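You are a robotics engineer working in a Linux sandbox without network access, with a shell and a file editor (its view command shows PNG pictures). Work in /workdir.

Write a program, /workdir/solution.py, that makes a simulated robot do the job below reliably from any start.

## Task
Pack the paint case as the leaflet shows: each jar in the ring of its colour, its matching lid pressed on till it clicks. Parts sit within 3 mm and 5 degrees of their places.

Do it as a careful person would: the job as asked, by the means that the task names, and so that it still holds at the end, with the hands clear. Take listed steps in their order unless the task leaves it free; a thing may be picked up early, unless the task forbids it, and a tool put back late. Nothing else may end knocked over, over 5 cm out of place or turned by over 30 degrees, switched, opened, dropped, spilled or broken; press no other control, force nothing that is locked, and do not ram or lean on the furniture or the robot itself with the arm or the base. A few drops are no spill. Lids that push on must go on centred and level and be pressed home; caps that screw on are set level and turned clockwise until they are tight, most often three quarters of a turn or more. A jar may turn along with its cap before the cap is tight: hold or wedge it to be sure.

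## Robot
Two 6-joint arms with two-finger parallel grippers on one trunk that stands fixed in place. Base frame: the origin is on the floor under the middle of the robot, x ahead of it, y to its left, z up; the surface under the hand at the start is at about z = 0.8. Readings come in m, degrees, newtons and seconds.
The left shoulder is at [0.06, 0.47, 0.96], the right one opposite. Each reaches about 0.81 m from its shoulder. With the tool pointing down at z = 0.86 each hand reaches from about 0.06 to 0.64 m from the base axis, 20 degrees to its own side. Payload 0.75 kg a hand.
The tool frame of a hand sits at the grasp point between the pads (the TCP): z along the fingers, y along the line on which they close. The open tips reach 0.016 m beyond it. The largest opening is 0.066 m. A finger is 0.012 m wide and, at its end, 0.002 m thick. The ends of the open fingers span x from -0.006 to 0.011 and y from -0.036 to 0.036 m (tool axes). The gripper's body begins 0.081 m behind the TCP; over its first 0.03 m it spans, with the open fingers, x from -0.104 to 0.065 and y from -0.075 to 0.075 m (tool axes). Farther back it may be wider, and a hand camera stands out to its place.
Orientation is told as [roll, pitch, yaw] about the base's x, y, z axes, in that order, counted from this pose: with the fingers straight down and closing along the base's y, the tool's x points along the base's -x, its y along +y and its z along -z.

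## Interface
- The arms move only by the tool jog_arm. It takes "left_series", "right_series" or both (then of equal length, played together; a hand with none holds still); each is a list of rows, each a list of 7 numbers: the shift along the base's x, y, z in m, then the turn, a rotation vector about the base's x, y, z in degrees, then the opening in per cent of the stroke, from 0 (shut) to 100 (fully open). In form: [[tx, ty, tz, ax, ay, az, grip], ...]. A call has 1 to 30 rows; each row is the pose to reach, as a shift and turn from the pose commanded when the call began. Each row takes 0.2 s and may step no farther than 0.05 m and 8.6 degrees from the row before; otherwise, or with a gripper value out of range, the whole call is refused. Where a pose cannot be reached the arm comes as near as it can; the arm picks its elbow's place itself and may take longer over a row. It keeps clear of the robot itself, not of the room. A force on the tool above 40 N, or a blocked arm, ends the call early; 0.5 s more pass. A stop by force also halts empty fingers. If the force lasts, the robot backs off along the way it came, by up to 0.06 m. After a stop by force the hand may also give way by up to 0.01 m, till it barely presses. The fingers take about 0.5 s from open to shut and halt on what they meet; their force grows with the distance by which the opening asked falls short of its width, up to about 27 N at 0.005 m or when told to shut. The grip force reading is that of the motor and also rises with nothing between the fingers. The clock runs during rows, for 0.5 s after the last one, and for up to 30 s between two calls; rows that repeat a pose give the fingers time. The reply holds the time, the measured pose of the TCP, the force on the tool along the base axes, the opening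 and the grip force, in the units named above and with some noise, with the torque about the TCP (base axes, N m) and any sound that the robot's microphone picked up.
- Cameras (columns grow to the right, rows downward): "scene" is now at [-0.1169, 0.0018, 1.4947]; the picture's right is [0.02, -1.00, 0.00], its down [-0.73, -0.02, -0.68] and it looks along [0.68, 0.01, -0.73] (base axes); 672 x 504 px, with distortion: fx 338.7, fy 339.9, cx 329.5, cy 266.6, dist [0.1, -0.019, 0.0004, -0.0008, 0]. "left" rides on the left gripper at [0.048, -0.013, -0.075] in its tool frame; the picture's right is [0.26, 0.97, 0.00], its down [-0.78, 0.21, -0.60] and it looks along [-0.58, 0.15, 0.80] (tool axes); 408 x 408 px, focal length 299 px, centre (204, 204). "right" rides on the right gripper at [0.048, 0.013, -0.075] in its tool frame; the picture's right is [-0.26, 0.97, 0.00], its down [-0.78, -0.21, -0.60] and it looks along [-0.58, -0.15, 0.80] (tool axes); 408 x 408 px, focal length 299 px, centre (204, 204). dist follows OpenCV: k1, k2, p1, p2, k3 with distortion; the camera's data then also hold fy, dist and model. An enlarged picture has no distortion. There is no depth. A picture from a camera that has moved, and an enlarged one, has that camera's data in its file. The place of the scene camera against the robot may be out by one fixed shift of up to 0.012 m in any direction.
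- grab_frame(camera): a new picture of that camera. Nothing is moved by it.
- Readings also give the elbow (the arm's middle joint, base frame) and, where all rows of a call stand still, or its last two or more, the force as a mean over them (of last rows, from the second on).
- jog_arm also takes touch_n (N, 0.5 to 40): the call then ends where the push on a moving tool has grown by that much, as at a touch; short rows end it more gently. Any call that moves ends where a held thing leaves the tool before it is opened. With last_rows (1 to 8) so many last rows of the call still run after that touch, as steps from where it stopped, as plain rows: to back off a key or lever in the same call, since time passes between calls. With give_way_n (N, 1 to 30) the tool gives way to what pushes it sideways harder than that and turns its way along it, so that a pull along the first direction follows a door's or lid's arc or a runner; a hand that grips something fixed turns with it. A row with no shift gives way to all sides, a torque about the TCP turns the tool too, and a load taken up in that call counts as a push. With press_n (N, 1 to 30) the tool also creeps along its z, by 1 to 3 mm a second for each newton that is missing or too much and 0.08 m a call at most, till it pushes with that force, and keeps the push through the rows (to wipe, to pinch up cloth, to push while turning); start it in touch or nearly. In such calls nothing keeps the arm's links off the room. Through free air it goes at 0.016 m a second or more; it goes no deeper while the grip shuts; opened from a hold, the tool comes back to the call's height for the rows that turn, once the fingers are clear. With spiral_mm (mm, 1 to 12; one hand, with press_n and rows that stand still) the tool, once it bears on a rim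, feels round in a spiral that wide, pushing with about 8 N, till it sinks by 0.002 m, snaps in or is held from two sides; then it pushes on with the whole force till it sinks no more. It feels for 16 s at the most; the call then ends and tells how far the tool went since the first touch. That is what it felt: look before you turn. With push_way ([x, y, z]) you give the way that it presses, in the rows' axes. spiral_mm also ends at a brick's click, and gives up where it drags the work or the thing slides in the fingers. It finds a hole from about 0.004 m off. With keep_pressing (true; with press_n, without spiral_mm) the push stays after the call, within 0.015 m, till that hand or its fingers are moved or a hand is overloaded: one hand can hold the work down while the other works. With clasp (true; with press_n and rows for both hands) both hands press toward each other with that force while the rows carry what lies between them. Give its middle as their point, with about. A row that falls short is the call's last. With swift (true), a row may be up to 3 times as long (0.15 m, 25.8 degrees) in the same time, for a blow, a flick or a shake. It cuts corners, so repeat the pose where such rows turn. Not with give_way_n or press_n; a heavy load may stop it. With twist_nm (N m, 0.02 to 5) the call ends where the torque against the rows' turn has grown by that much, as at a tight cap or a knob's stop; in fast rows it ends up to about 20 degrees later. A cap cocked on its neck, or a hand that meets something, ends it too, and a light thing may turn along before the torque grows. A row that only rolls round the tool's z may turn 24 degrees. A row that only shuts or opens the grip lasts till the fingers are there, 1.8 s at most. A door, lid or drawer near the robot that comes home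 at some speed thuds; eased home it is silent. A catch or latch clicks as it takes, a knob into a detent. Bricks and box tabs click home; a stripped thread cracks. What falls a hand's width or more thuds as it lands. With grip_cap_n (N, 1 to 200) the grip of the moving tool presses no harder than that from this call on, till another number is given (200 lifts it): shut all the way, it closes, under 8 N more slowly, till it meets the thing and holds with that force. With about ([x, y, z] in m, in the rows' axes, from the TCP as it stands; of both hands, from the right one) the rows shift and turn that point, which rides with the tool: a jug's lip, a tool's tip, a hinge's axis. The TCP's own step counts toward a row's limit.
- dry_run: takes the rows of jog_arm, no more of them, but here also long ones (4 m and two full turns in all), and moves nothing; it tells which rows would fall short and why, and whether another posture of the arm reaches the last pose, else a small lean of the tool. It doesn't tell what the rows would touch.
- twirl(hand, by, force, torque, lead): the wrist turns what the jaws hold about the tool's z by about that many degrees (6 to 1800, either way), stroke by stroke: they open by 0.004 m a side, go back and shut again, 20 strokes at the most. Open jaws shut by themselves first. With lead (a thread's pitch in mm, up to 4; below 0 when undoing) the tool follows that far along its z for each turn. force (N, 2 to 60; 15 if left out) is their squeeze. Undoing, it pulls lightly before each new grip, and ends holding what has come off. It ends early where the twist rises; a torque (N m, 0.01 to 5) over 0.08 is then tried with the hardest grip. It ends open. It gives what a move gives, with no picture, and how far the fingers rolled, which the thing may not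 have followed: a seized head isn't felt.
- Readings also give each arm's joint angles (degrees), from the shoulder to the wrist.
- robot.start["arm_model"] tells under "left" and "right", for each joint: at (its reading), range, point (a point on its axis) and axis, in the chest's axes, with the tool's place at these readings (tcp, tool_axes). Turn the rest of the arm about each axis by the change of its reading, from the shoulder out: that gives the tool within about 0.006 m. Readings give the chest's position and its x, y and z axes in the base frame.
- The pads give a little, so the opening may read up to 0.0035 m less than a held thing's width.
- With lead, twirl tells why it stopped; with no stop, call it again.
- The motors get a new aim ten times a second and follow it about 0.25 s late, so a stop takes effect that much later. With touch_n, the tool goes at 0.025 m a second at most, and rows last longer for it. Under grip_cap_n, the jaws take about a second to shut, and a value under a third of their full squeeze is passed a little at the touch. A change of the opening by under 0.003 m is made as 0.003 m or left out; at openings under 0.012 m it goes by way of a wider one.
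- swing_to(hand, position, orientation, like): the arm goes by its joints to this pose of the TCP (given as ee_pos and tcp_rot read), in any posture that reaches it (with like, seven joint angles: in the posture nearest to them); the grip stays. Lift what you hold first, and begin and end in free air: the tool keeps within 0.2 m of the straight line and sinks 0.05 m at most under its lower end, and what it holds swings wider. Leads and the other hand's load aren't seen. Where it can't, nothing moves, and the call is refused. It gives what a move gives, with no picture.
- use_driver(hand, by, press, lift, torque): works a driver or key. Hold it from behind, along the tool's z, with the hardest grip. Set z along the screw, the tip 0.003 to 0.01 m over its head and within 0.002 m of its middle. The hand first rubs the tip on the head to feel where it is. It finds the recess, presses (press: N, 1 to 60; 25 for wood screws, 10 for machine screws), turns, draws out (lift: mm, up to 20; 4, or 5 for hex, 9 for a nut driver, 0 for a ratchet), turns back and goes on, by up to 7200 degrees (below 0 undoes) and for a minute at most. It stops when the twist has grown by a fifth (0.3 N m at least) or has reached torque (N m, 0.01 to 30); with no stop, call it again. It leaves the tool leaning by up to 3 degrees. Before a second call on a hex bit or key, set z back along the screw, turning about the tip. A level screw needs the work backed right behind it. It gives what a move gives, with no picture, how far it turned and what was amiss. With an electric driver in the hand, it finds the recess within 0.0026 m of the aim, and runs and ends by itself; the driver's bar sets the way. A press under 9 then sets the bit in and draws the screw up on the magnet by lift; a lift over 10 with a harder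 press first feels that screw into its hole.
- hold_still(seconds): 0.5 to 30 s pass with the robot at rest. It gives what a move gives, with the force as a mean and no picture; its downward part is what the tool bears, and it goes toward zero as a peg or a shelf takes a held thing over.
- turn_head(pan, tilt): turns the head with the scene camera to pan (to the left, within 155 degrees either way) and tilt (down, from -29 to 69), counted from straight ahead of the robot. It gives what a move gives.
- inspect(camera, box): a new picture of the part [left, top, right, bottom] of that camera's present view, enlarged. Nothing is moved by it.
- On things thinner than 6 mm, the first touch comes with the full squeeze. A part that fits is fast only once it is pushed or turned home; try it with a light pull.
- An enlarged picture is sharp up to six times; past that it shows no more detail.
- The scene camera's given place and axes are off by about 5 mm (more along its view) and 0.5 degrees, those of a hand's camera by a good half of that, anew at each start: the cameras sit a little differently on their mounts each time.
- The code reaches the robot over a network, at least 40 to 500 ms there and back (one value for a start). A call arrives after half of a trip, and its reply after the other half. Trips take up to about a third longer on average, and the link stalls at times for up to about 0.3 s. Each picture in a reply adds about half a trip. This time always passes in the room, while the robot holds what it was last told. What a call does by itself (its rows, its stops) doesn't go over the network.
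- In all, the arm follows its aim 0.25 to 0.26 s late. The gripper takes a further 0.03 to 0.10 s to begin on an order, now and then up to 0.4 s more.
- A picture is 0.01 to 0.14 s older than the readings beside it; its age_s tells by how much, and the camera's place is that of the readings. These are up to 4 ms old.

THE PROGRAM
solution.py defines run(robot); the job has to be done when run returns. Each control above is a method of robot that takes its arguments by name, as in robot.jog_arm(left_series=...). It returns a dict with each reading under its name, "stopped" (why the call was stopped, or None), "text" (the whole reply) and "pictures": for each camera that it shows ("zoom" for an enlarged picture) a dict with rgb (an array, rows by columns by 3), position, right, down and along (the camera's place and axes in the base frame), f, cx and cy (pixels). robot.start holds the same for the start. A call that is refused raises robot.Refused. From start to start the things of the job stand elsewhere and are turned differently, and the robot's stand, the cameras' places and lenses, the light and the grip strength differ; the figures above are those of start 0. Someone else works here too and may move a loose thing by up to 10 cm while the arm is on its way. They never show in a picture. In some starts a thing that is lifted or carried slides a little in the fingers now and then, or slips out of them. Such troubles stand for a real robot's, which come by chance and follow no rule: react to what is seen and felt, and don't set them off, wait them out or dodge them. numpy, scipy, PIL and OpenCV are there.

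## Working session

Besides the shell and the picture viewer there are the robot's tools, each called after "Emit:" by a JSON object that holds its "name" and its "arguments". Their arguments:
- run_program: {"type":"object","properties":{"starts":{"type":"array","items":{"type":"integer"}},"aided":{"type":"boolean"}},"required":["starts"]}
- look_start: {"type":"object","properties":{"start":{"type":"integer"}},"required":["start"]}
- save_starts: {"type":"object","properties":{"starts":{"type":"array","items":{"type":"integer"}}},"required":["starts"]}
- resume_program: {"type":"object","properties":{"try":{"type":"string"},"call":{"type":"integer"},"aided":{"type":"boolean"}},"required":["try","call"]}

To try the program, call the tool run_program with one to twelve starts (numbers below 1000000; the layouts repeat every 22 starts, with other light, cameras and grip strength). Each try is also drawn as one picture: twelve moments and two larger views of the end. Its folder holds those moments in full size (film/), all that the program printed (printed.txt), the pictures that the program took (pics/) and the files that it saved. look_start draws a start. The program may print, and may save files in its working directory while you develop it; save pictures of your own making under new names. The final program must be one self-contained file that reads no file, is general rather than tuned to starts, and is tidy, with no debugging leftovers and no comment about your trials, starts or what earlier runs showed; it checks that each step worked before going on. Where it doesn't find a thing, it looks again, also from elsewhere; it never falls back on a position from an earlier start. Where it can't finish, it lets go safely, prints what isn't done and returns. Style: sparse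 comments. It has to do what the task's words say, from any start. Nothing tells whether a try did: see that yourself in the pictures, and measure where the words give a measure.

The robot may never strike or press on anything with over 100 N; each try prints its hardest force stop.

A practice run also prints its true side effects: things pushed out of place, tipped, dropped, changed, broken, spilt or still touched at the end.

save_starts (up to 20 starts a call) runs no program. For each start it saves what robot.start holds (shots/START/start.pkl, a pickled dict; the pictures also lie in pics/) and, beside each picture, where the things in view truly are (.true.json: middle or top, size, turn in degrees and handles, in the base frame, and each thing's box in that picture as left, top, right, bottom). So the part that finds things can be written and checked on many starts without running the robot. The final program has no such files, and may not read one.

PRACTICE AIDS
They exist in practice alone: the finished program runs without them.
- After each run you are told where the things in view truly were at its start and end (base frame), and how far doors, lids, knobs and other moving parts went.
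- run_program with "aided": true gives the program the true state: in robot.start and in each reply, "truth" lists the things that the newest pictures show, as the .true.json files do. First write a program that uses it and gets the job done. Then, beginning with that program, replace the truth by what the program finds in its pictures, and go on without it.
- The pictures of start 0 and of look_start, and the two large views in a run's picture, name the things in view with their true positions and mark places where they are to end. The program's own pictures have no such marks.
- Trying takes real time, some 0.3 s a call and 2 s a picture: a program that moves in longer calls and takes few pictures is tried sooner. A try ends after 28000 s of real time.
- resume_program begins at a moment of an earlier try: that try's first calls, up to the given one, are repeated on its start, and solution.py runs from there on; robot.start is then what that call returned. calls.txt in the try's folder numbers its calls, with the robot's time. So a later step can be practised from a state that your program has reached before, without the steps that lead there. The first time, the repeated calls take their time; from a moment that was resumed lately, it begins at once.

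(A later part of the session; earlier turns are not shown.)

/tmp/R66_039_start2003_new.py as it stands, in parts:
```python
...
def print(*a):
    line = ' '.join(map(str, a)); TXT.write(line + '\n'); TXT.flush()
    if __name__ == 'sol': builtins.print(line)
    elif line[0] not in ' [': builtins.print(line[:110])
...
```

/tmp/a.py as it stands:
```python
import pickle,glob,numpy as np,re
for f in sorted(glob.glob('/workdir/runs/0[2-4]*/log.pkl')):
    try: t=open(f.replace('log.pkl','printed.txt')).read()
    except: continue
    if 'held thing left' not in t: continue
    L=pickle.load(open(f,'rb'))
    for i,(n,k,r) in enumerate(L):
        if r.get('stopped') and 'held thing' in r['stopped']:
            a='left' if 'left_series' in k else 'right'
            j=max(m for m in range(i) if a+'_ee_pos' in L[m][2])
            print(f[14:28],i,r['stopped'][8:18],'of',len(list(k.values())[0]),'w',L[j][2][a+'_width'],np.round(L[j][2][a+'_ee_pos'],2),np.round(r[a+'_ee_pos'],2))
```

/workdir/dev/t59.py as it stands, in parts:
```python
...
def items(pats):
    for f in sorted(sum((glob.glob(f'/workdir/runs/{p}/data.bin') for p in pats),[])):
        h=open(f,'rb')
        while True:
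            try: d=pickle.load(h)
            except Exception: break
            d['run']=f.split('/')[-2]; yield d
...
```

View /tmp/m1.jpg

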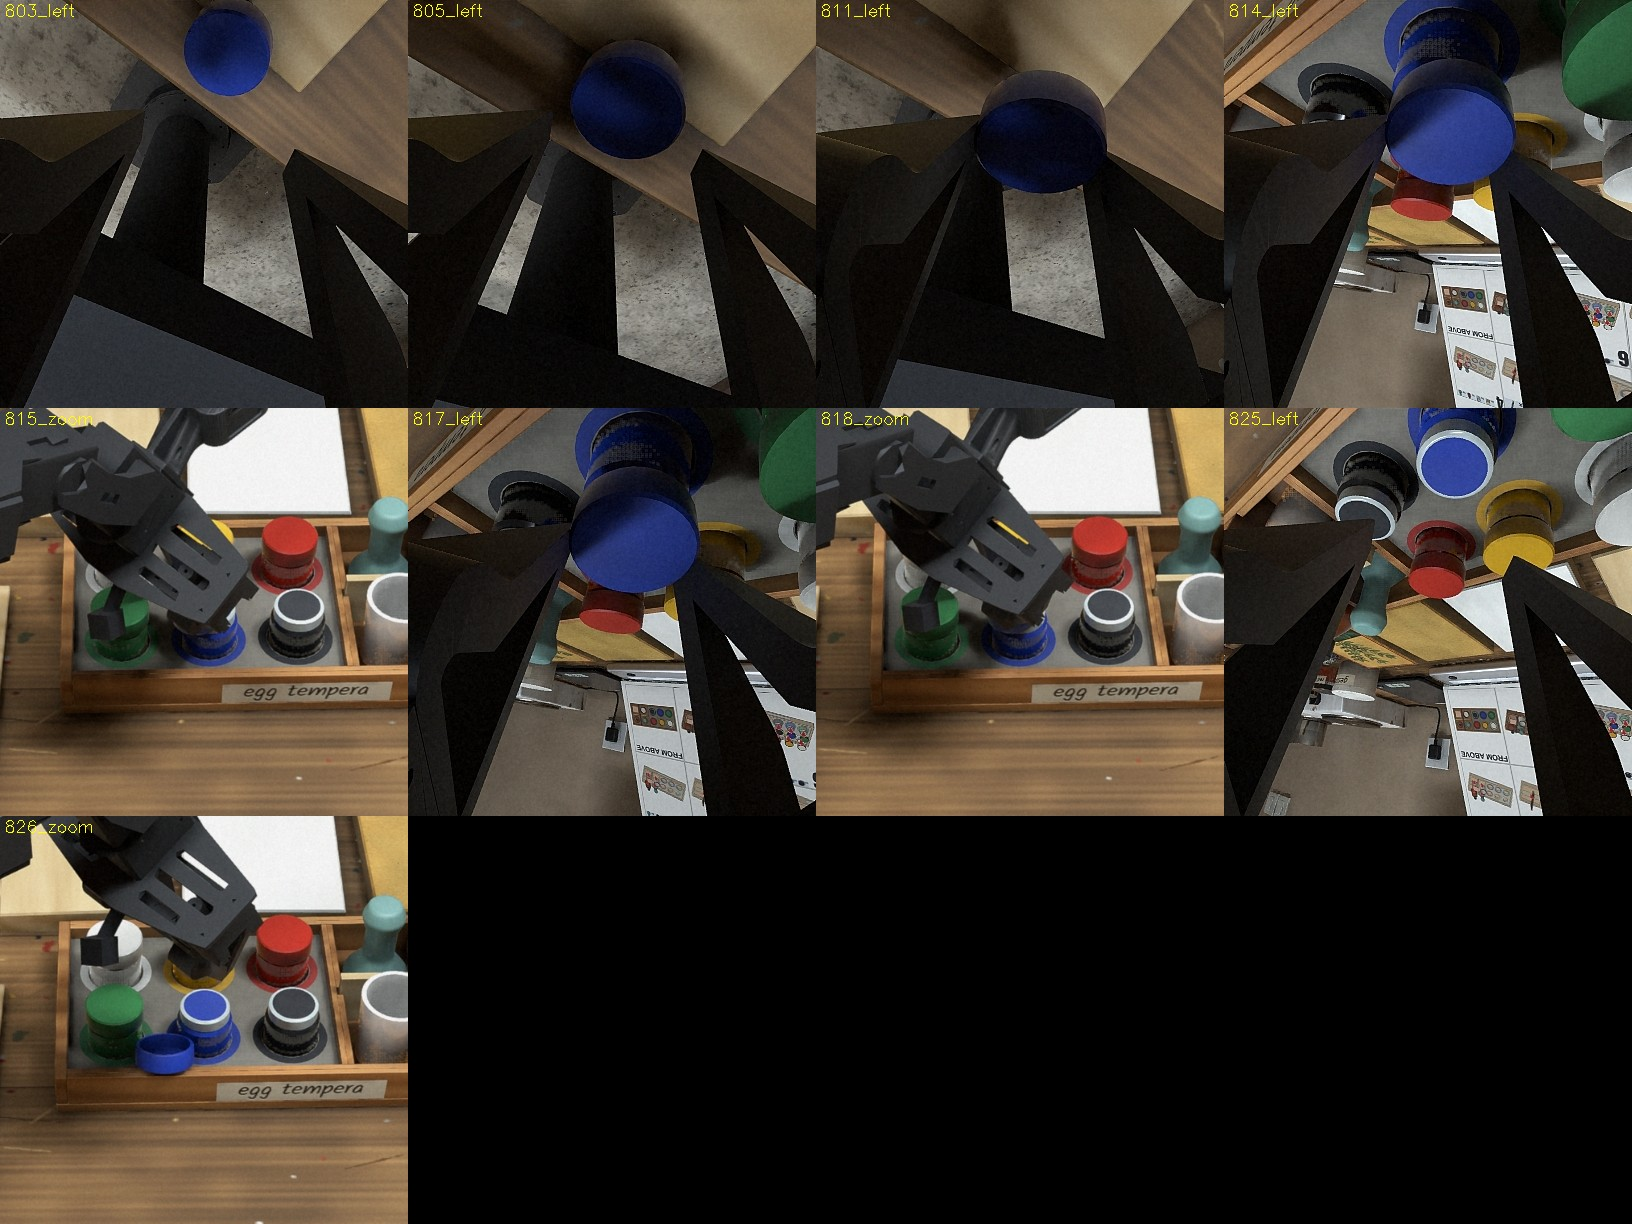

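View /tmp/m.jpg

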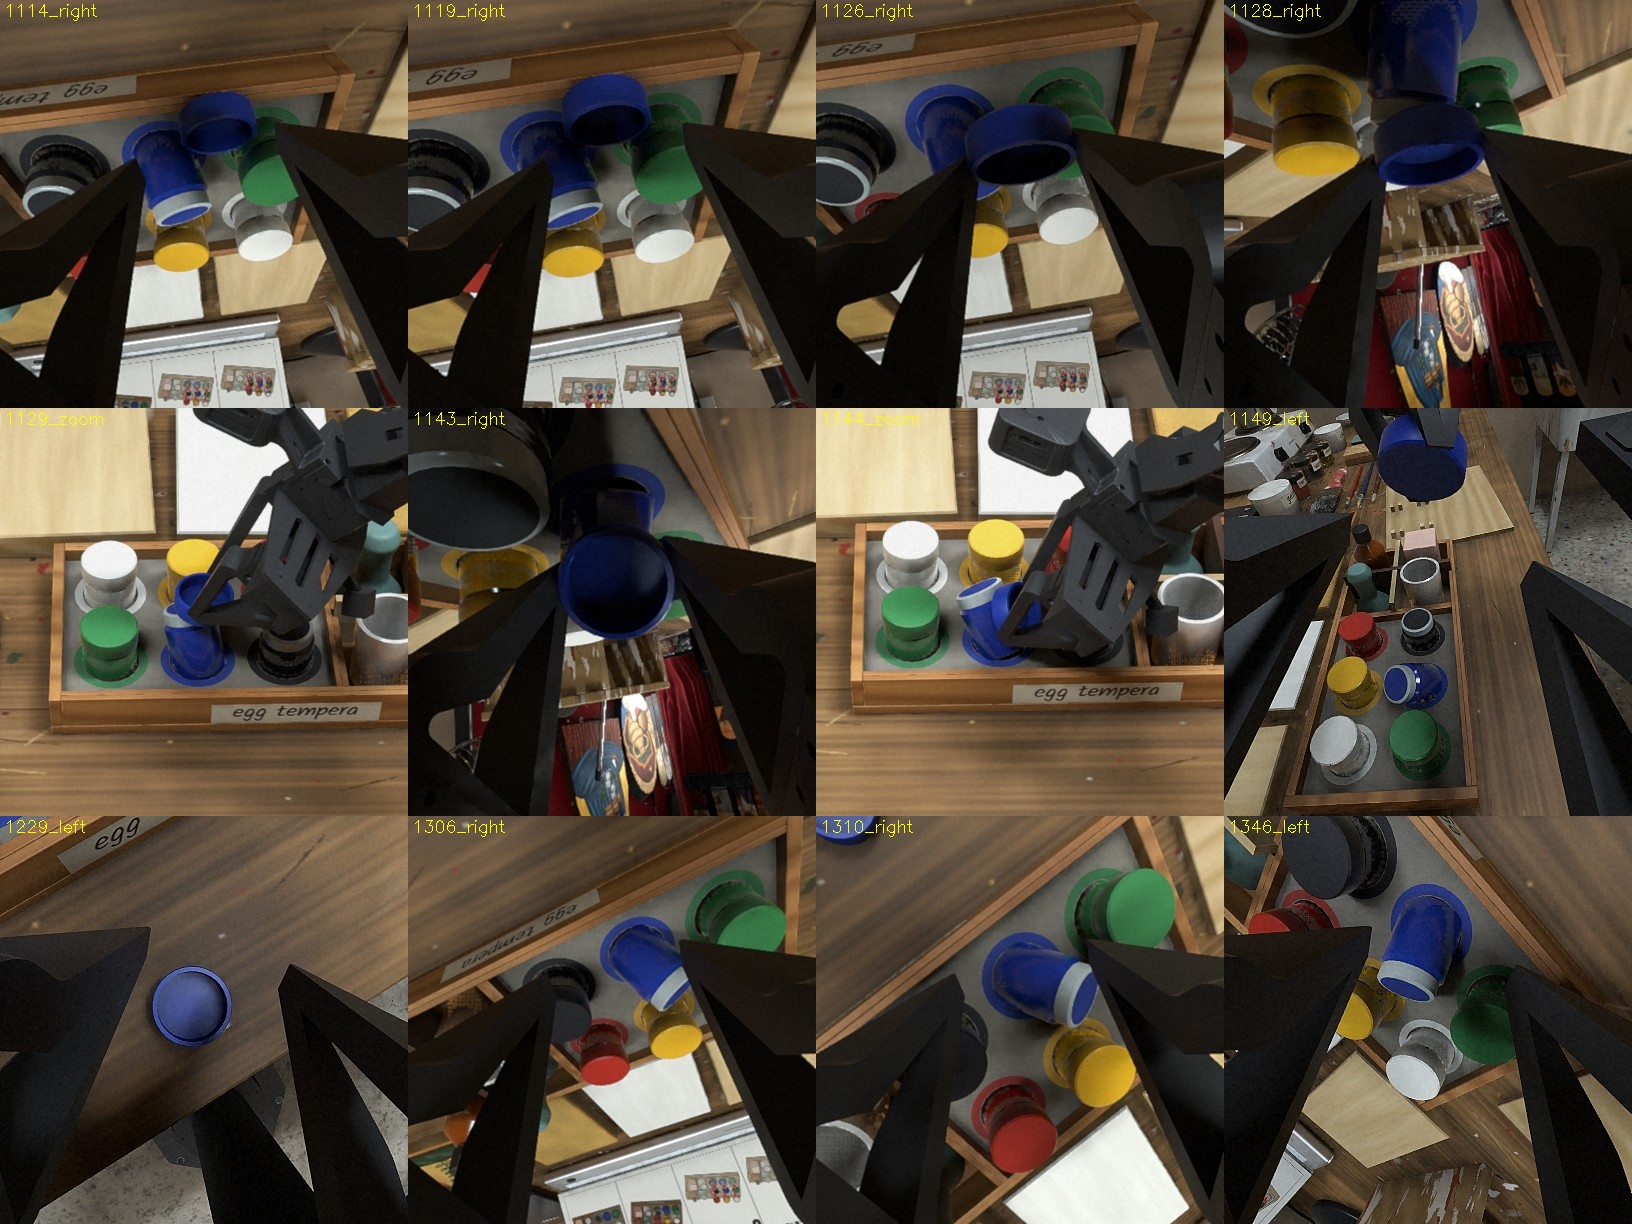

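```bash
cd /workdir; python3 - <<'E'
import glob,os
run='runs/056_start2065'
pics=sorted({int(os.path.basename(f).split('_')[0]) for f in glob.glob(run+'/pics/*.png')})[1:]
calls=[l.split() for l in open(run+'/calls.txt') if l[0].isdigit()]
k=0;m={}
for c in calls:
    if c[3] in('grab_frame','inspect'): m[int(c[0])]=pics[k]; k+=1
n=[c for c,p in m.items() if p==803][0]
for c in calls[n-3:n+30]: print(*c,m.get(int(c[0]),''))
E
cat runs/056_start2065/pics/817_left.json
cat > dev/probe.py <<'E'
def run(robot):
    r = robot.start
    for side in ('left',):
        print(side, r[side + '_ee_pos'], r[side + '_tcp_rot'], r[side + '_width'], r[side + '_wrist_force'], r['text'][:0])
        r = robot.grab_frame(camera=side)
        print([(t['name'], t['centre'], t['yaw'], t['tilt'], t['foot_top_z']) for t in r['truth'] if 'blue' in t['name']])
    r = robot.inspect(camera='scene', box=[280, 190, 400, 280])
    print([(t['name'], t['centre'], t['yaw'], t['tilt'], t['foot_top_z']) for t in r['truth'] if 'blue' in t['name']])
E
cp dev/probe.py solution.py
```

```text
747 1270.3 s inspect 801
748 1277.4 s jog_arm 
749 1277.7 s grab_frame 803
750 1280.2 s jog_arm 
751 1280.5 s grab_frame 805
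752 1282.3 s jog_arm 
753 1283.6 s jog_arm 
754 1285.0 s jog_arm 
755 1286.9 s jog_arm 
756 1289.6 s jog_arm 
757 1289.9 s grab_frame 811
758 1300.4 s jog_arm 
759 1301.7 s jog_arm 
760 1302.0 s grab_frame 814
761 1303.8 s inspect 815
762 1306.3 s jog_arm 
763 1306.5 s grab_frame 817
764 1307.3 s inspect 818
765 1309.8 s jog_arm 
766 1311.1 s jog_arm 
767 1312.3 s jog_arm 
768 1313.7 s jog_arm 
769 1314.8 s jog_arm 
770 1317.4 s jog_arm 
771 1317.6 s grab_frame 825
772 1318.4 s inspect 826
773 1325.8 s jog_arm 
774 1326.1 s inspect 829
775 1326.5 s inspect 830
776 1326.8 s inspect 831
777 1327.2 s inspect 832
778 1327.6 s inspect 833
779 1328.0 s inspect 834
{"position": [0.4384, 0.024, 0.9137], "right": [0.6209, 0.7717, -0.1376], "down": [0.3598, -0.1245, 0.9247], "along": [0.6964, -0.6237, -0.355], "f": 299.0, "cx": 204.0, "cy": 204.0, "age_s": 0.039}
```

Emit:
{"name": "resume_program", "arguments": {"try": "056_start2065", "call": 768, "aided": true}}

```text
start 2065: the program ran to its end; ended at 1315 s after 2 calls; force stops 0; side effects: pc lid4 is still touched; picture: runs/057_start2065/film.png
truly, at the start (base frame, m): beech paint case middle [0.533, -0.095, 0.817], turned -89.0 degrees; white pigment jar middle [0.47, 0.284, 0.831], turned -90.0 degrees; yellow pigment jar middle [0.54, 0.212, 0.831], turned -90.0 degrees; red pigment jar middle [0.557, 0.379, 0.831], turned -116.0 degrees; green pigment jar middle [0.546, 0.108, 0.831], turned 119.0 degrees; blue pigment jar middle [0.47, 0.356, 0.831], turned -90.0 degrees; black pigment jar middle [0.611, 0.322, 0.818], turned 94.0 degrees; pale divider middle [0.506, -0.376, 0.828], turned -84.0 degrees; dark divider middle [0.556, -0.37, 0.828], turned -84.0 degrees; teal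 stone muller middle [0.511, -0.488, 0.844], turned -118.0 degrees; brown binder bottle middle [0.408, -0.317, 0.851], turned -26.0 degrees; white mixing cup middle [0.423, -0.528, 0.836], turned -102.0 degrees; pink brush soap middle [0.415, -0.407, 0.837], turned 21.0 degrees; white jar lid middle [0.397, 0.378, 0.814], turned -85.0 degrees; yellow jar lid middle [0.363, 0.201, 0.813], turned -73.0 degrees; red jar lid middle [0.47, 0.14, 0.814], turned -90.0 degrees
truly, at the end (base frame, m): beech paint case middle [0.533, -0.095, 0.817], turned -89.0 degrees; white pigment jar middle [0.563, 0.025, 0.832], turned -59.0 degrees; yellow pigment jar middle [0.564, -0.033, 0.832], turned -148.0 degrees; red pigment jar middle [0.566, -0.091, 0.832], turned -150.0 degrees; green pigment jar middle [0.5, 0.025, 0.832], turned 99.0 degrees; blue pigment jar middle [0.501, -0.034, 0.832], turned -90.0 degrees; black pigment jar middle [0.502, -0.092, 0.832], turned 92.0 degrees; pale divider middle [0.534, -0.189, 0.829], turned -89.0 degrees; dark divider middle [0.534, -0.189, 0.829], turned -179.0 degrees; teal stone muller middle [0.568, -0.157, 0.845], turned 62.0 degrees; brown binder bottle middle [0.57, -0.218, 0.852], turned -25.0 degrees; white mixing cup middle [0.498, -0.158, 0.837], turned -151.0 degrees; pink brush soap middle [0.5, -0.219, 0.838], turned 91.0 degrees; white jar lid middle [0.563, 0.025, 0.852], turned -3.0 degrees; yellow jar lid middle [0.564, -0.033, 0.852], turned 55.0 degrees; red jar lid middle [0.566, -0.091, 0.852], turned -117.0 degrees
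left [0.4979, -0.0321, 0.8763] [0.2, -27.7, -52.7] 0.036 [12.7, -13.3, 7.9] 
[('blue pigment jar', [0.501, -0.034, 0.832], -90.0, 1, [0.809, 0.856])]
[('blue pigment jar', [0.501, -0.034, 0.832], -90.0, 1, [0.809, 0.856])]
```

```bash
cd /workdir; ls runs/057_start2065/pics | tail; python3 - <<'E'
import cv2,glob,numpy as np
fs=sorted(glob.glob('/workdir/runs/057_start2065/pics/*.png'))[-2:]
a=[cv2.imread('/workdir/runs/056_start2065/pics/817_left.png')]+[cv2.imread(f) for f in fs]
cv2.imwrite('/tmp/m.jpg',np.hstack([cv2.resize(i,(int(612*i.shape[1]/i.shape[0]),612),interpolation=cv2.INTER_CUBIC) for i in a]))
E
cat runs/057_start2065/pics/*left.json | tail -1
```

```text
825_left.json
825_left.png
826_zoom.json
826_zoom.png
{"position": [0.4414, 0.0209, 0.919], "right": [0.6304, 0.7675, -0.1155], "down": [0.4086, -0.2016, 0.8902], "along": [0.66, -0.6085, -0.4407], "f": 299.0, "cx": 204.0, "cy": 204.0, "age_s": 0.042}
```

View /tmp/m.jpg

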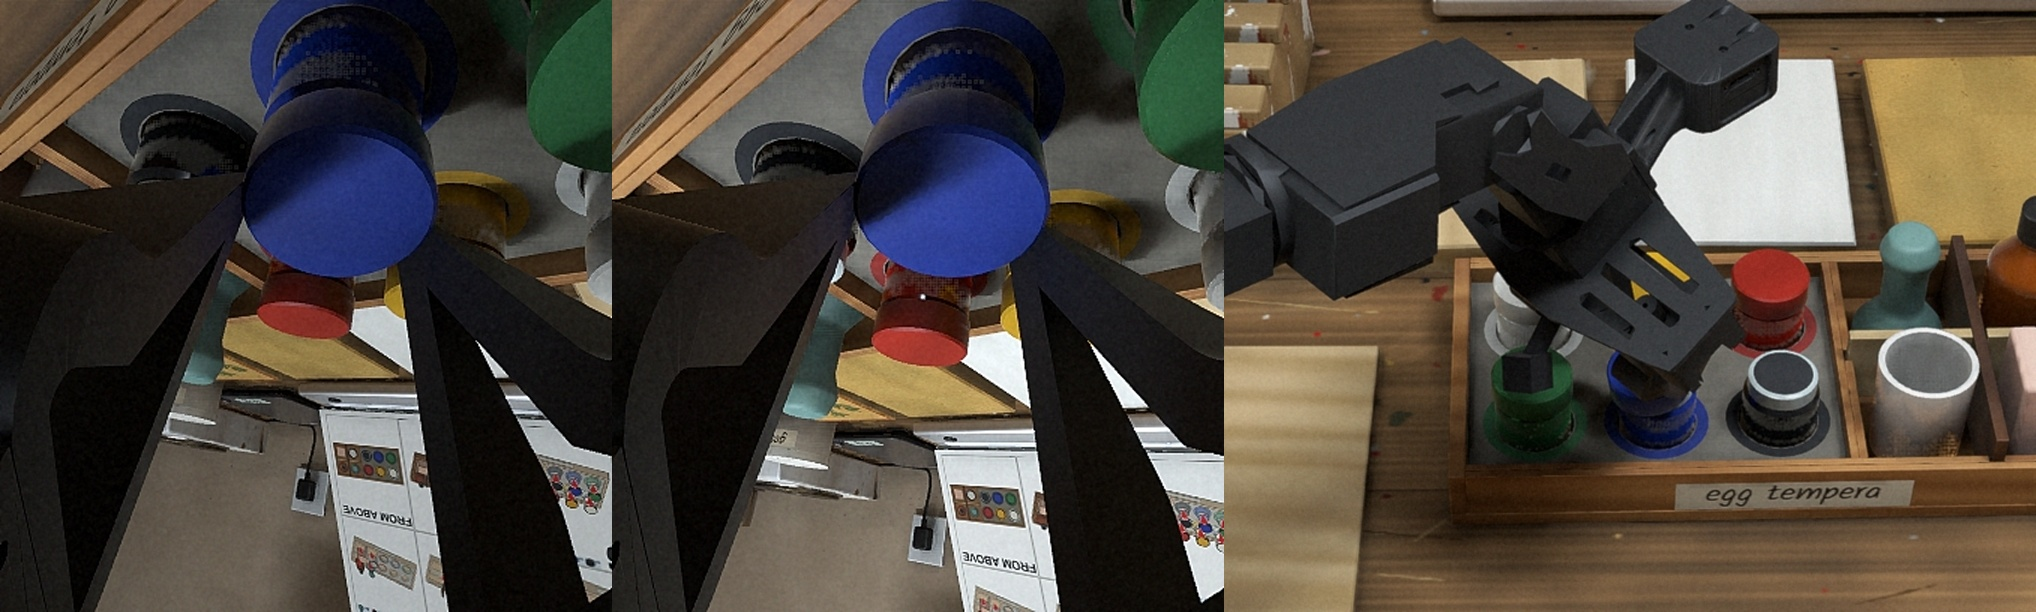

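Emit:
{"name": "save_starts", "arguments": {"starts": [2062,2065]}}

```text
shots/2062: start.pkl, pics/000_scene.true.json, pics/000_right.true.json, pics/000_left.true.json
shots/2065: start.pkl, pics/000_scene.true.json, pics/000_right.true.json, pics/000_left.true.json
```

```bash
cd /workdir; cp keep/final_055.py solution.py; cat src/g_find.py src/c_models.py; sed -n 1,75p src/b_shapes.py; cat runs/056_start2065/pics/005_scene.json
```

```text
# ---------------------------------------------------------------- finding things

def find_rings(pic, eye):
    """The pose of the case that best puts its six rings on rings of their colours."""
    step = 3 * MM
    x, y = np.meshgrid(np.arange(.15, .8, step), np.arange(-.6, .6, step), indexing='ij')
    hsv = pic.colour(pic.project(carry(inv(eye), np.stack([x, y, 0 * x + TABLE + INSERT * MM], -1))))
    ring = abs(np.hypot(*np.mgrid[-10:11, -10:11]) * step - 22 * MM) < 3 * MM
    kernel = ring / ring.sum() - ~ring / (~ring).sum()
    maps = {c: cv2.filter2D(likeness(hsv, PAINT[c]), -1, kernel) for c in RINGS}
    found = []
    for yaw in np.arange(0, 360, 2) * DEG:
        total = sum(np.roll(maps[c], -np.rint(rz(yaw)[:2, :2] @ at * MM / step).astype(int), (0, 1))
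                    for c, at in RINGS.items())
        found.append((total.max(), yaw, total.argmax()))
    _, yaw, k = max(found)
    return pose(rz(yaw), (x.flat[k], y.flat[k], TABLE))


def postures(thing, yaw):
    """The ways in which a thing may rest, in groups of equal lean; the first group is for a rough search."""
    step = 8 * MM / thing.shape.radius
    if not thing.grips:
        return 2 * [[rz(yaw + a) for a in ([0] if thing.shape.round else np.arange(-3, 4) * step)]]
    turns = np.arange(0, 2 * np.pi / thing.turns, step) if thing.turns else [0]
    upright = [rz(a) for a in turns]
    if thing.kind == 'divider':
        if thing.home is None:
            return [upright, upright]
        fallen = [[rz(a) @ rx(lean * DEG) for a in np.arange(0, 2 * np.pi, step / 2)] for lean in (20, 40, 66, 90)]
        return [upright + fallen[-1][:len(fallen[-1]) // 2:2], upright] + fallen
    leans = [(20, 6, upright), (52, 8, upright[:1]), (90, 12, upright[:1])]
    leans = leans[:2] if thing.kind == 'lid' and thing.home is None else leans
    fallen = [[rz(2 * np.pi * k / n) @ rx(lean * DEG) @ R for k in range(n) for R in spun] for lean, n, spun in leans]
    return [upright + sum(fallen, [])[-12::3], upright] + fallen


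def resting(shape, R, xy, ground):
    """The pose of a shape turned by R, with its middle over xy and its lowest point on the ground."""
    return pose(R, np.r_[xy - (R @ shape.middle)[:2], ground - (shape.cloud @ R[2]).min()])


class Search:
    """Slides templates of a shape over a picture, in which what is accounted for counts little."""

    def __init__(self, pic, eye, shape, taken, stray, ground):
        self.pic, self.eye, self.shape, self.stray, self.ground = pic, eye, shape, stray, ground
        paints = [cv2.GaussianBlur(likeness(pic.coarse, p), (0, 0), 1) for p in shape.paints]
        self.maps = np.array(paints + pic.ridges)
        self.maps[:len(paints), taken], self.maps[len(paints):, taken] = .28, .15
        self.sight = Sight(pic, shape, eye[2, :3])

    def seeds(self, places):
        """The places around which there is enough of the shape's paint."""
        skin = self.shape.patches[self.shape.patches[:, 5] > -.5]
        paint = self.maps[np.bincount(np.searchsorted(self.shape.paints, skin[:, 6]), skin[:, 7]).argmax()]
        paint = cv2.dilate(cv2.GaussianBlur(paint, (0, 0), 5), np.ones((51, 51), np.uint8))
        X = carry(inv(self.eye), np.c_[places, np.full(len(places), TABLE + self.shape.middle[2])])
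        uv = self.pic.project(X)
        return places[self.pic.holds(uv) & (X[:, 2] > .05) & (sample(paint, uv / 2) > .3)]

    def match(self, R, xy, reach):
        """The best score of a posture within reach of a place, and its pose."""
        pic, shape = self.pic, self.shape
        T = inv(self.eye) @ resting(shape, R, xy, self.ground(xy))
        E, edge, normal = self.sight.outline(T, 90)
        skin, paint, weight = self.sight.skin(T, 70)
        if len(E) < 20 or len(skin) < 10:
            return 0.0, self.eye @ T
        outer = (E[:, 10] == OUTSIDE) * E[:, 11] * np.isin(E[:, 9], shape.paints)
        way = np.rint(np.arctan2(normal[:, 1], normal[:, 0]) * 8 / np.pi).astype(int) % 8
        layer = np.r_[np.searchsorted(shape.paints, np.r_[paint, E[:, 9] * (outer > 0)]), len(shape.paints) + way]
        weight = np.r_[weight / weight.sum(), -.5 * outer / (outer.sum() + 1e-9), 2.5 * E[:, 11] / E[:, 11].sum()]
        centre = carry(T, shape.middle)
        n = int(reach * pic.f / centre[2] / 4) + 1
        steps = np.arange(-n, n + 1) * 2
        j, i = (np.clip(np.rint(v / 2).astype(int)[:, None] + steps, 0, size - 1)
                for v, size in zip(np.r_[skin, edge + normal * 6, edge].T, self.maps.shape[:0:-1]))
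        score = np.tensordot(weight, self.maps[layer[:, None, None], i[:, :, None], j[:, None]], 1)
        row, column = np.unravel_index(score.argmax(), score.shape)
        ray = self.eye[:3, :3] @ pic.ray(pic.project(centre) + 2 * steps[[column, row]])
        way = self.eye[:3, :3] @ centre
        B = shifted(self.eye @ T, ray * way[2] / ray[2] - way)
        return float(score.max()) - 3 * self.stray(B), B

    def candidates(self, places, few, *groups):
        def best(Rs, xy, reach):
            return max((self.match(R, xy, reach) for R in Rs), key=lambda m: m[0])

        spots, rough = [], [best(few, xy, 44 * MM) for xy in self.seeds(places)]
        for _, T in sorted(rough, key=lambda m: -m[0]):
            xy = carry(T, self.shape.middle)[:2]
            if len(spots) < 5 and all(np.linalg.norm(xy - other) > 20 * MM for other in spots):
                spots.append(xy)
        spots += [xy + (dx, 0) for xy in spots[:1] for dx in (-.033, .033)]
        found = sorted((best(Rs, xy, 18 * MM) for xy in spots for Rs in groups), key=lambda m: -m[0])
        return [T for score, T in found[:7] if score > found[0][0] - .8]


# The case's frame: x along it toward the compartments, y away from its label; in mm.
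RIM, FLOOR, INSERT, GROOVE = 35, 9, 24.5, 3.6
RINGS = {'white': (-120, 32), 'yellow': (-62, 32), 'red': (-4, 32),
         'green': (-120, -32), 'blue': (-62, -32), 'black': (-4, -32)}
BAYS = {'muller': (62, 35), 'bottle': (124, 35), 'cup': (62, -35), 'soap': (124, -35)}
CROSSING = 93


def case_shape():
    s = Shape(2.5 * MM)
    X, Y, Z = np.eye(3)
    for colour, at in RINGS.items():
        s.lathe([(27, INSERT, 'grey', 1, 0), (25, INSERT, colour, 1, 1), (19.2, INSERT, 'any', 0, 0),
                 (18.6, INSERT)], at, solid=False)
    s.block((-160, -75, 0), (160, 75, FLOOR)).block((-152, -67, 0), (26, 67, INSERT))
    s.block((-160, -75, 0), (-152, 75, RIM)).block((26, -67, 0), (30, 67, RIM)).block((156, -75, 0), (160, 75, RIM))
    for v in (-1, 1):
        s.block((-160, min(71 * v, 75 * v), 0), (160, max(71 * v, 75 * v), RIM))
        s.line((-160, 75 * v, RIM), (160, 75 * v, RIM), Z, Y * v, 'beech')
        s.line((160 * v, -75, RIM), (160 * v, 75, RIM), Z, X * v, 'beech')
        s.line((-152, 67 * v, INSERT), (26, 67 * v, INSERT), Z, -Y * v, 'grey', 'beech', .5, convex=False)
        s.line((-150, 67 * v, RIM), (24, 67 * v, RIM), Z, -Y * v, 'beech')
        s.line((-63 + 89 * v, -65, RIM), (-63 + 89 * v, 65, RIM), Z, -X * v, 'beech')
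        for w in (-1, 1):
            s.line((160 * w, 75 * v, 2), (160 * w, 75 * v, RIM), X * w, Y * v, 'beech', weight=.3)
            u0, u1, far = CROSSING + GROOVE * w, CROSSING + 59 * w, 160 if w > 0 else -160
            s.block((min(u0, far), min(67 * v, 71 * v), 0), (max(u0, far), max(67 * v, 71 * v), RIM))
            s.line((u0, 67 * v, RIM), (u1, 67 * v, RIM), Z, -Y * v, 'beech')
            s.line((u0, 67 * v, FLOOR), (u1, 67 * v, FLOOR), Z, -Y * v, 'beech', weight=.5, convex=False)
            s.line((u0, 67 * v, RIM), (u0, 71 * v, RIM), Z, -X * w, 'beech')
            s.line((u0, 67 * v, FLOOR + 2), (u0, 67 * v, RIM), -Y * v, -X * w, 'beech', weight=.5)
            v0, v1, u2 = GROOVE * v, 67 * v, CROSSING + 63 * w
            s.block((min(u1, u2), min(v0, v1), 0), (max(u1, u2), max(v0, v1), RIM))
            s.line((u1, v0, RIM), (u1, v1, RIM), Z, -X * w, 'beech')
            s.line((u1, v0, FLOOR), (u1, v1, FLOOR), Z, -X * w, 'beech', weight=.5, convex=False)
            s.line((u1, v0, RIM), (u2, v0, RIM), Z, -Y * v, 'beech')
            s.line((u1, v0, FLOOR + 2), (u1, v0, RIM), -X * w, -Y * v, 'beech', weight=.5)
    return s.done()


def divider_shape(length, paint, notch_up):
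    s = Shape()
    X, Y, Z = np.eye(3)
    h, t, notch, face = length / 2, 2.82, 3.9, 1 if notch_up else -1
    mouth, back = 20 + 20 * face, 20 - 20 * face
    s.block((-notch, -t, min(20, back)), (notch, t, max(20, back)), paint)
    for u in (-1, 1):
        s.block((min(u * notch, u * h), -t, 0), (max(u * notch, u * h), t, 40), paint)
        s.line((-h, t * u, back), (h, t * u, back), -Z * face, Y * u, paint)
        s.line((-notch, t * u, 20), (notch, t * u, 20), Z * face, Y * u, paint)
        s.line((u * h, -t, back), (u * h, t, back), -Z * face, X * u, paint)
        s.line((u * h, -t, mouth), (u * h, t, mouth), Z * face, X * u, paint)
        s.line((u * notch, -t, mouth), (u * notch, t, mouth), Z * face, -X * u, paint)
        for v in (-1, 1):
            s.line((u * notch, t * v, mouth), (u * h, t * v, mouth), Z * face, Y * v, paint)
            s.line((u * h, t * v, 0), (u * h, t * v, 40), X * u, Y * v, paint, weight=.4)
            s.line((u * notch, t * v, 20), (u * notch, t * v, mouth), -X * u, Y * v, paint, weight=.4)
    return s.done().topped('lit ' + paint)


def jar_shape(c):
    return Shape().lathe([(0, 0, c, 1, 0), (17, 0, c, .3, 0), (17.9, 1, c, .4, 0), (17.9, 36, c, 1, 0),
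                          (16.1, 37.9, 'neck', 1, 1), (16.1, 45.5, 'neck', 1, 0), (15.6, 46, 'neck', 1, 0),
                          (13.7, 46, c, 1, .3 if c == 'white' else 1), (0, 46)]).done()


def lid_shape(c):
    top = {'yellow': 'lemon', 'black': 'jet'}.get(c, c)
    return Shape().lathe([(0, 0, top, .5, 0), (16.5, 0, c, 1, .6), (18.85, 0, c, .4, .5), (18.85, 11.6, c, 1, .1),
                          (18, 12.6, top, 1, .65), (0, 12.6)]).done()


def muller_shape():
    return Shape().lathe([(r, z, 'teal', 1, 0) for r, z in (
        (0, 0), (21.3, 0), (22.6, 1.5), (22.6, 11.4), (11, 26.9), (11, 52.2), (13.8, 57.7), (14.6, 62), (13.7, 66.5),
        (11.5, 70.8), (8, 73.1), (0, 73.1))]).done()


def bottle_shape():
    body = [(0, 0, .5), (20, 0, .3), (21.4, 2, .4), (21.2, 50, 1), (19.9, 54, 1), (15.6, 60, 1), (9, 66, 1)]
    return Shape().lathe([(r, z, 'amber', trust, 0) for r, z, trust in body] + [
        (9, 70, 'black', 1, 0), (10.8, 70, 'black', 1, 1), (10.8, 85.2, 'black', 1, 0), (9.8, 86.2, 'black', 1, 0),
        (0, 86.2)]).done()


def cup_shape():
    return Shape().lathe([(0, 0, 'china', 1, 0), (20.5, 0, 'china', .6, 0), (21.5, 1.5, 'china', .7, 0),
                          (23, 55, 'white', 1, 1), (20, 55, 'any', 1, 1), (19.9, 50)]).done()


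def soap_shape():
    return Shape(rounding=2.8 * MM).block((-21, -21, 0), (21, 21, 58), 'pink', edges=True).done().topped('lit pink')


def mill_shape():
    return Shape(4 * MM).lathe([(0, 0, 'pine', 1, 0), (64, 0, 'pine', 1, 0), (64, 12, 'pine', 1, 0),
                                (40, 12.1, 'any', 0, 0), (40, 36, 'any', 0, 0), (57.5, 45, 'white', 1, 0),
                                (33, 45.1, 'any', 0, 0), (32, 80, 'any', 0, 0), (28, 80.1, 'any', 0, 0),
                                (28, 112, 'amber', .5, 0), (16, 112.1, 'any', 0, 0), (16, 170, 'any', 0, 0),
                                (0, 170)]).done()


def rack_shape():
    s = Shape(5 * MM)
    for k in range(6):
        s.block((-119, -97 + 34.5 * k, 90), (119, -75.5 + 34.5 * k, 100), 'slat', edges=True)
    for u in (-112, 98):
        s.block((u, -97, 0), (u + 14, 97, 90), 'slat', edges=True)
    return s.done()


# A finger in the tool's frame, y counted from its pad: rows of z, least and most x, least and most y.
FINGER = np.array([(16, -1.2, 8.6, 0, 1.7), (-35, -19.5, 19.5, 4, 23.5)])
KNUCKLE = np.array([(-37, -18, 20, 5, 24), (-45, -20, 26, 6, 28), (-56, -21, 27, 6, 29), (-80, -21, 20, 6, 29)])
HAND = [((-32, -75, -104), (34, 75, -79)), ((34, -26, -98), (66, 26, -70)), ((-112, -24, -140), (-55, 24, -86)),
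        ((-55, -26, -215), (34, 26, -104))]
PINCH, FINGERTIP = np.array([3.7, 0, 11]) * MM, np.array([3.7, 0, 16]) * MM


def corners(rows, side, width):
    return np.array([(x, side * (width / MM / 2 + y), z) for z, *rest in rows for x in rest[:2] for y in rest[2:]])


def finger_shape(width):
    s = Shape()
    for side in (-1, 1):
        s.hull(corners(FINGER, side, width)).hull(corners(KNUCKLE, side, width))
        b, _, a, c, B, D, A, C = corners([FINGER[0], (-35, -19.1, 19.2, 4.8, 22.8)], side, width)
        inward, near, far = np.array([0, -side, 0]), unit(np.cross(A - a, C - a)), unit(np.cross(B - b, D - b))
        near, far, out = near * np.sign(near[0]), -far * np.sign(far[0]), unit(np.cross(C - c, D - c))
        s.line(c, C, near, out * np.sign(out[1]) * side, 'black').line(b, B, far, inward, 'black')
        s.line(a, b, UP, inward, 'black').line(a, c, UP, near, 'black')
    return s.done()


def solid(boxes):
    s = Shape(6 * MM)
    for lo, hi in boxes:
        s.block(lo, hi, 'black', edges=True)
    return s.done()


HAND_SHAPE = solid(HAND)
LINK_SHAPE = solid([((-35, -35, -20), (35, 35, 320))])


def hand_points(width):
    """Points on the outside of the gripper, the fingertips' first."""
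    rows = [FINGER[0] + (FINGER[1] - FINGER[0]) * s for s in (0, .1, .22, .36, .52, .74, 1)] + list(KNUCKLE[1:3])
    rings = [corners([row], side, width) for row in rows for side in (-1, 1)]
    rings += [(ring + ring[[1, 3, 0, 2]]) / 2 for ring in rings[4:]]
    faces = [np.array(list(itertools.product(*(np.linspace(a, b, int((b - a) / 18) + 2) for a, b in zip(lo, hi)))))
             for lo, hi in HAND]
    faces = [f[(f[:, 2] == hi[2]) | ((f[:, 0] == lo[0]) | (f[:, 0] == hi[0])) & (abs(f[:, 1]) == hi[1])]
             for f, (lo, hi) in zip(faces, HAND)]
    return np.vstack(rings + faces) * MM


# ---------------------------------------------------------------- colours and shapes

# hue (middle and half width, degrees), saturation and value ranges
PAINTS = {
    'red': (2, 11, .45, 1.2, .14, 1.2), 'yellow': (44, 8, .58, 1.2, .22, 1.2),
    'lemon': (51, 13, .42, 1.2, .30, 1.2), 'green': (132, 28, .32, 1.2, .10, 1.2),
    'blue': (229, 18, .30, 1.2, .12, 1.2), 'white': (0, 200, -1, .20, .37, 1.2),
    'black': (0, 200, -1, .48, -1, .32), 'jet': (0, 200, -1, .48, -1, .32),
    'neck': (0, 200, -1, .22, .26, 1.2), 'grey': (0, 200, -1, .24, .16, .80),
    'teal': (145, 45, .14, .62, .12, 1.2), 'pink': (14, 14, .12, .48, .18, 1.2),
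    'amber': (22, 7, .65, 1.2, .15, 1.2), 'walnut': (17, 13, .16, .76, .07, .40),
    'birch': (38, 6, .30, .62, .22, 1.2), 'beech': (28, 7, .46, .88, .13, 1.2),
    'china': (0, 200, -1, .34, .22, 1.2), 'pine': (160, 40, .15, .70, .04, .30),
    'wood': (34, 13, .22, .70, .30, 1.2), 'lit birch': (42, 10, .22, .44, .20, 1.2),
    'slat': (38, 6, .30, .62, .22, 1.2), 'lit walnut': (17, 13, .16, .76, .07, .40),
    'lit pink': (14, 14, .12, .48, .18, 1.2), 'mauve': (2, 19, .08, .30, .20, .60),
    'chalk': (0, 200, -1, .14, .62, 1.2), 'any': (0, 200, -1, 2, -1, 2),
}
PAINT = {name: i for i, name in enumerate(PAINTS)}
PAINT_TABLE = np.array(list(PAINTS.values()), np.float32)
LIT = np.array([PAINT.get('lit ' + name, i) for name, i in PAINT.items()])
SHEEN = np.array([PAINT[{'lit walnut': 'mauve', 'lit pink': 'chalk'}.get(name, name)] for name in PAINTS])
OUTSIDE = -1
NEUTRALS = {'grey': np.array([.57, .56, .52]), 'white': np.array([.99, 1, 1.025])}


def likeness(hsv, paint):
    """How well colours fit a paint, from 0 to 1."""
    hue, width, s0, s1, v0, v1 = np.moveaxis(PAINT_TABLE[paint], -1, 0)
    h, s, v = np.moveaxis(hsv, -1, 0)
    off = np.abs((h - hue + 180) % 360 - 180)
    # In glare, a yellow lid turns pale and a black one grey.
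    if np.any(glare := paint == PAINT['lemon']):
        s = s + .14 * glare * ramp(h, 42, 47)
    fits = (ramp(off, width + 5, width - 1) * ramp(s, s0 - .10, s0 + .02) * ramp(s, s1 + .10, s1 - .02)
            * ramp(v, v0 - .08, v0 + .02) * ramp(v, v1 + .10, v1 - .02))
    if np.any(glare := paint == PAINT['jet']):
        fits = np.maximum(fits, glare * ramp(s, .3, .2) * ramp(v, .72, .6) * np.where(abs(h - 210) < 50, .8, .4))
    if np.any(SHEEN[paint] != paint):
        fits = np.maximum(fits, likeness(hsv, SHEEN[paint]))
    return fits


class Shape:
    """A rigid shape, held as samples of its edges and its skin and as solids that hide things."""

    def __init__(self, pitch=2 * MM, rounding=0.0):
        self.pitch, self.rounding = pitch, rounding
        self.creases, self.patches, self.cones, self.blocks, self.hulls, self.turned = [], [], [], [], [], []

    def add_edge(self, P, along, n1, n2, d1, d2, paint1, paint2, weight):
        cols = [np.broadcast_to(v, P.shape) for v in (P, along, n1, n2, d1, d2)]
        self.creases.append(np.hstack(cols + [np.tile([PAINT[paint1], PAINT[paint2], weight], (len(P), 1))]))

    def add_skin(self, P, normal, paint, weight=1):
        self.patches.append(np.hstack([P, np.broadcast_to(normal, P.shape),
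                                       np.tile([PAINT[paint], weight], (len(P), 1))]))

    def steps(self, length, pitch=None):
        n = max(1, int(round(length / (pitch or self.pitch))))
        return ((np.arange(n) + .5) / n)[:, None]

    def line(self, a, b, n1, n2, paint1, paint2=None, weight=1, convex=True):
        a, b, n1, n2 = (np.array(v, float) for v in (a, b, n1, n2))
        a, b, side = a * MM, b * MM, -1 if convex else 1
        self.add_edge(a + (b - a) * self.steps(np.linalg.norm(b - a)), unit(b - a), n1, n2,
                      side * unit(n2 - n1 * (n1 @ n2)), side * unit(n1 - n2 * (n1 @ n2)),
                      paint1, paint2 or paint1, weight)
        return self

    def block(self, lo, hi, paint=None, edges=False):
        lo, hi, E = np.array(lo, float), np.array(hi, float), np.eye(3)
        inset = self.rounding / MM
{"position": [-0.12, -0.0001, 1.4901], "right": [-0.0006, -1.0, 0.0], "down": [-0.7667, 0.0005, -0.642], "along": [0.642, -0.0004, -0.7667], "f": 281.3, "cx": 329.5, "cy": 266.6, "fy": 282.3, "dist": [0.1, -0.019, 0.0004, -0.0008, 0], "model": "radial", "age_s": 0.041}
```

```bash
cd /workdir && ls && wc -l src/* && cat build.sh && cmp solution.py keep/final_055.py && echo same
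```

```text
__pycache__
build.sh
dev
keep
pics
runs
shots
solution.py
src
start0
   129 src/a_geom.py
   188 src/b_shapes.py
   158 src/c_models.py
   314 src/d_vision.py
    91 src/e_belief.py
   166 src/f_arm.py
    99 src/g_find.py
   183 src/h_plan.py
   379 src/i_cell.py
   653 src/j_job.py
  2360 total
#!/bin/bash
# ./build.sh            -> dev/lib.py only;  ./build.sh final -> clean solution.py;  ./build.sh a.py b.py -> solution.py with dev hooks
cd /workdir; cat src/[a-z]_*.py > dev/lib.py
if [ "$1" = final ]; then grep -v -E "^\s+(trace|trace_search|note)\(self, " dev/lib.py > solution.py; elif [ -n "$1" ]; then (cd dev; cat lib.py hook.py "$@") > solution.py; fi
same
```

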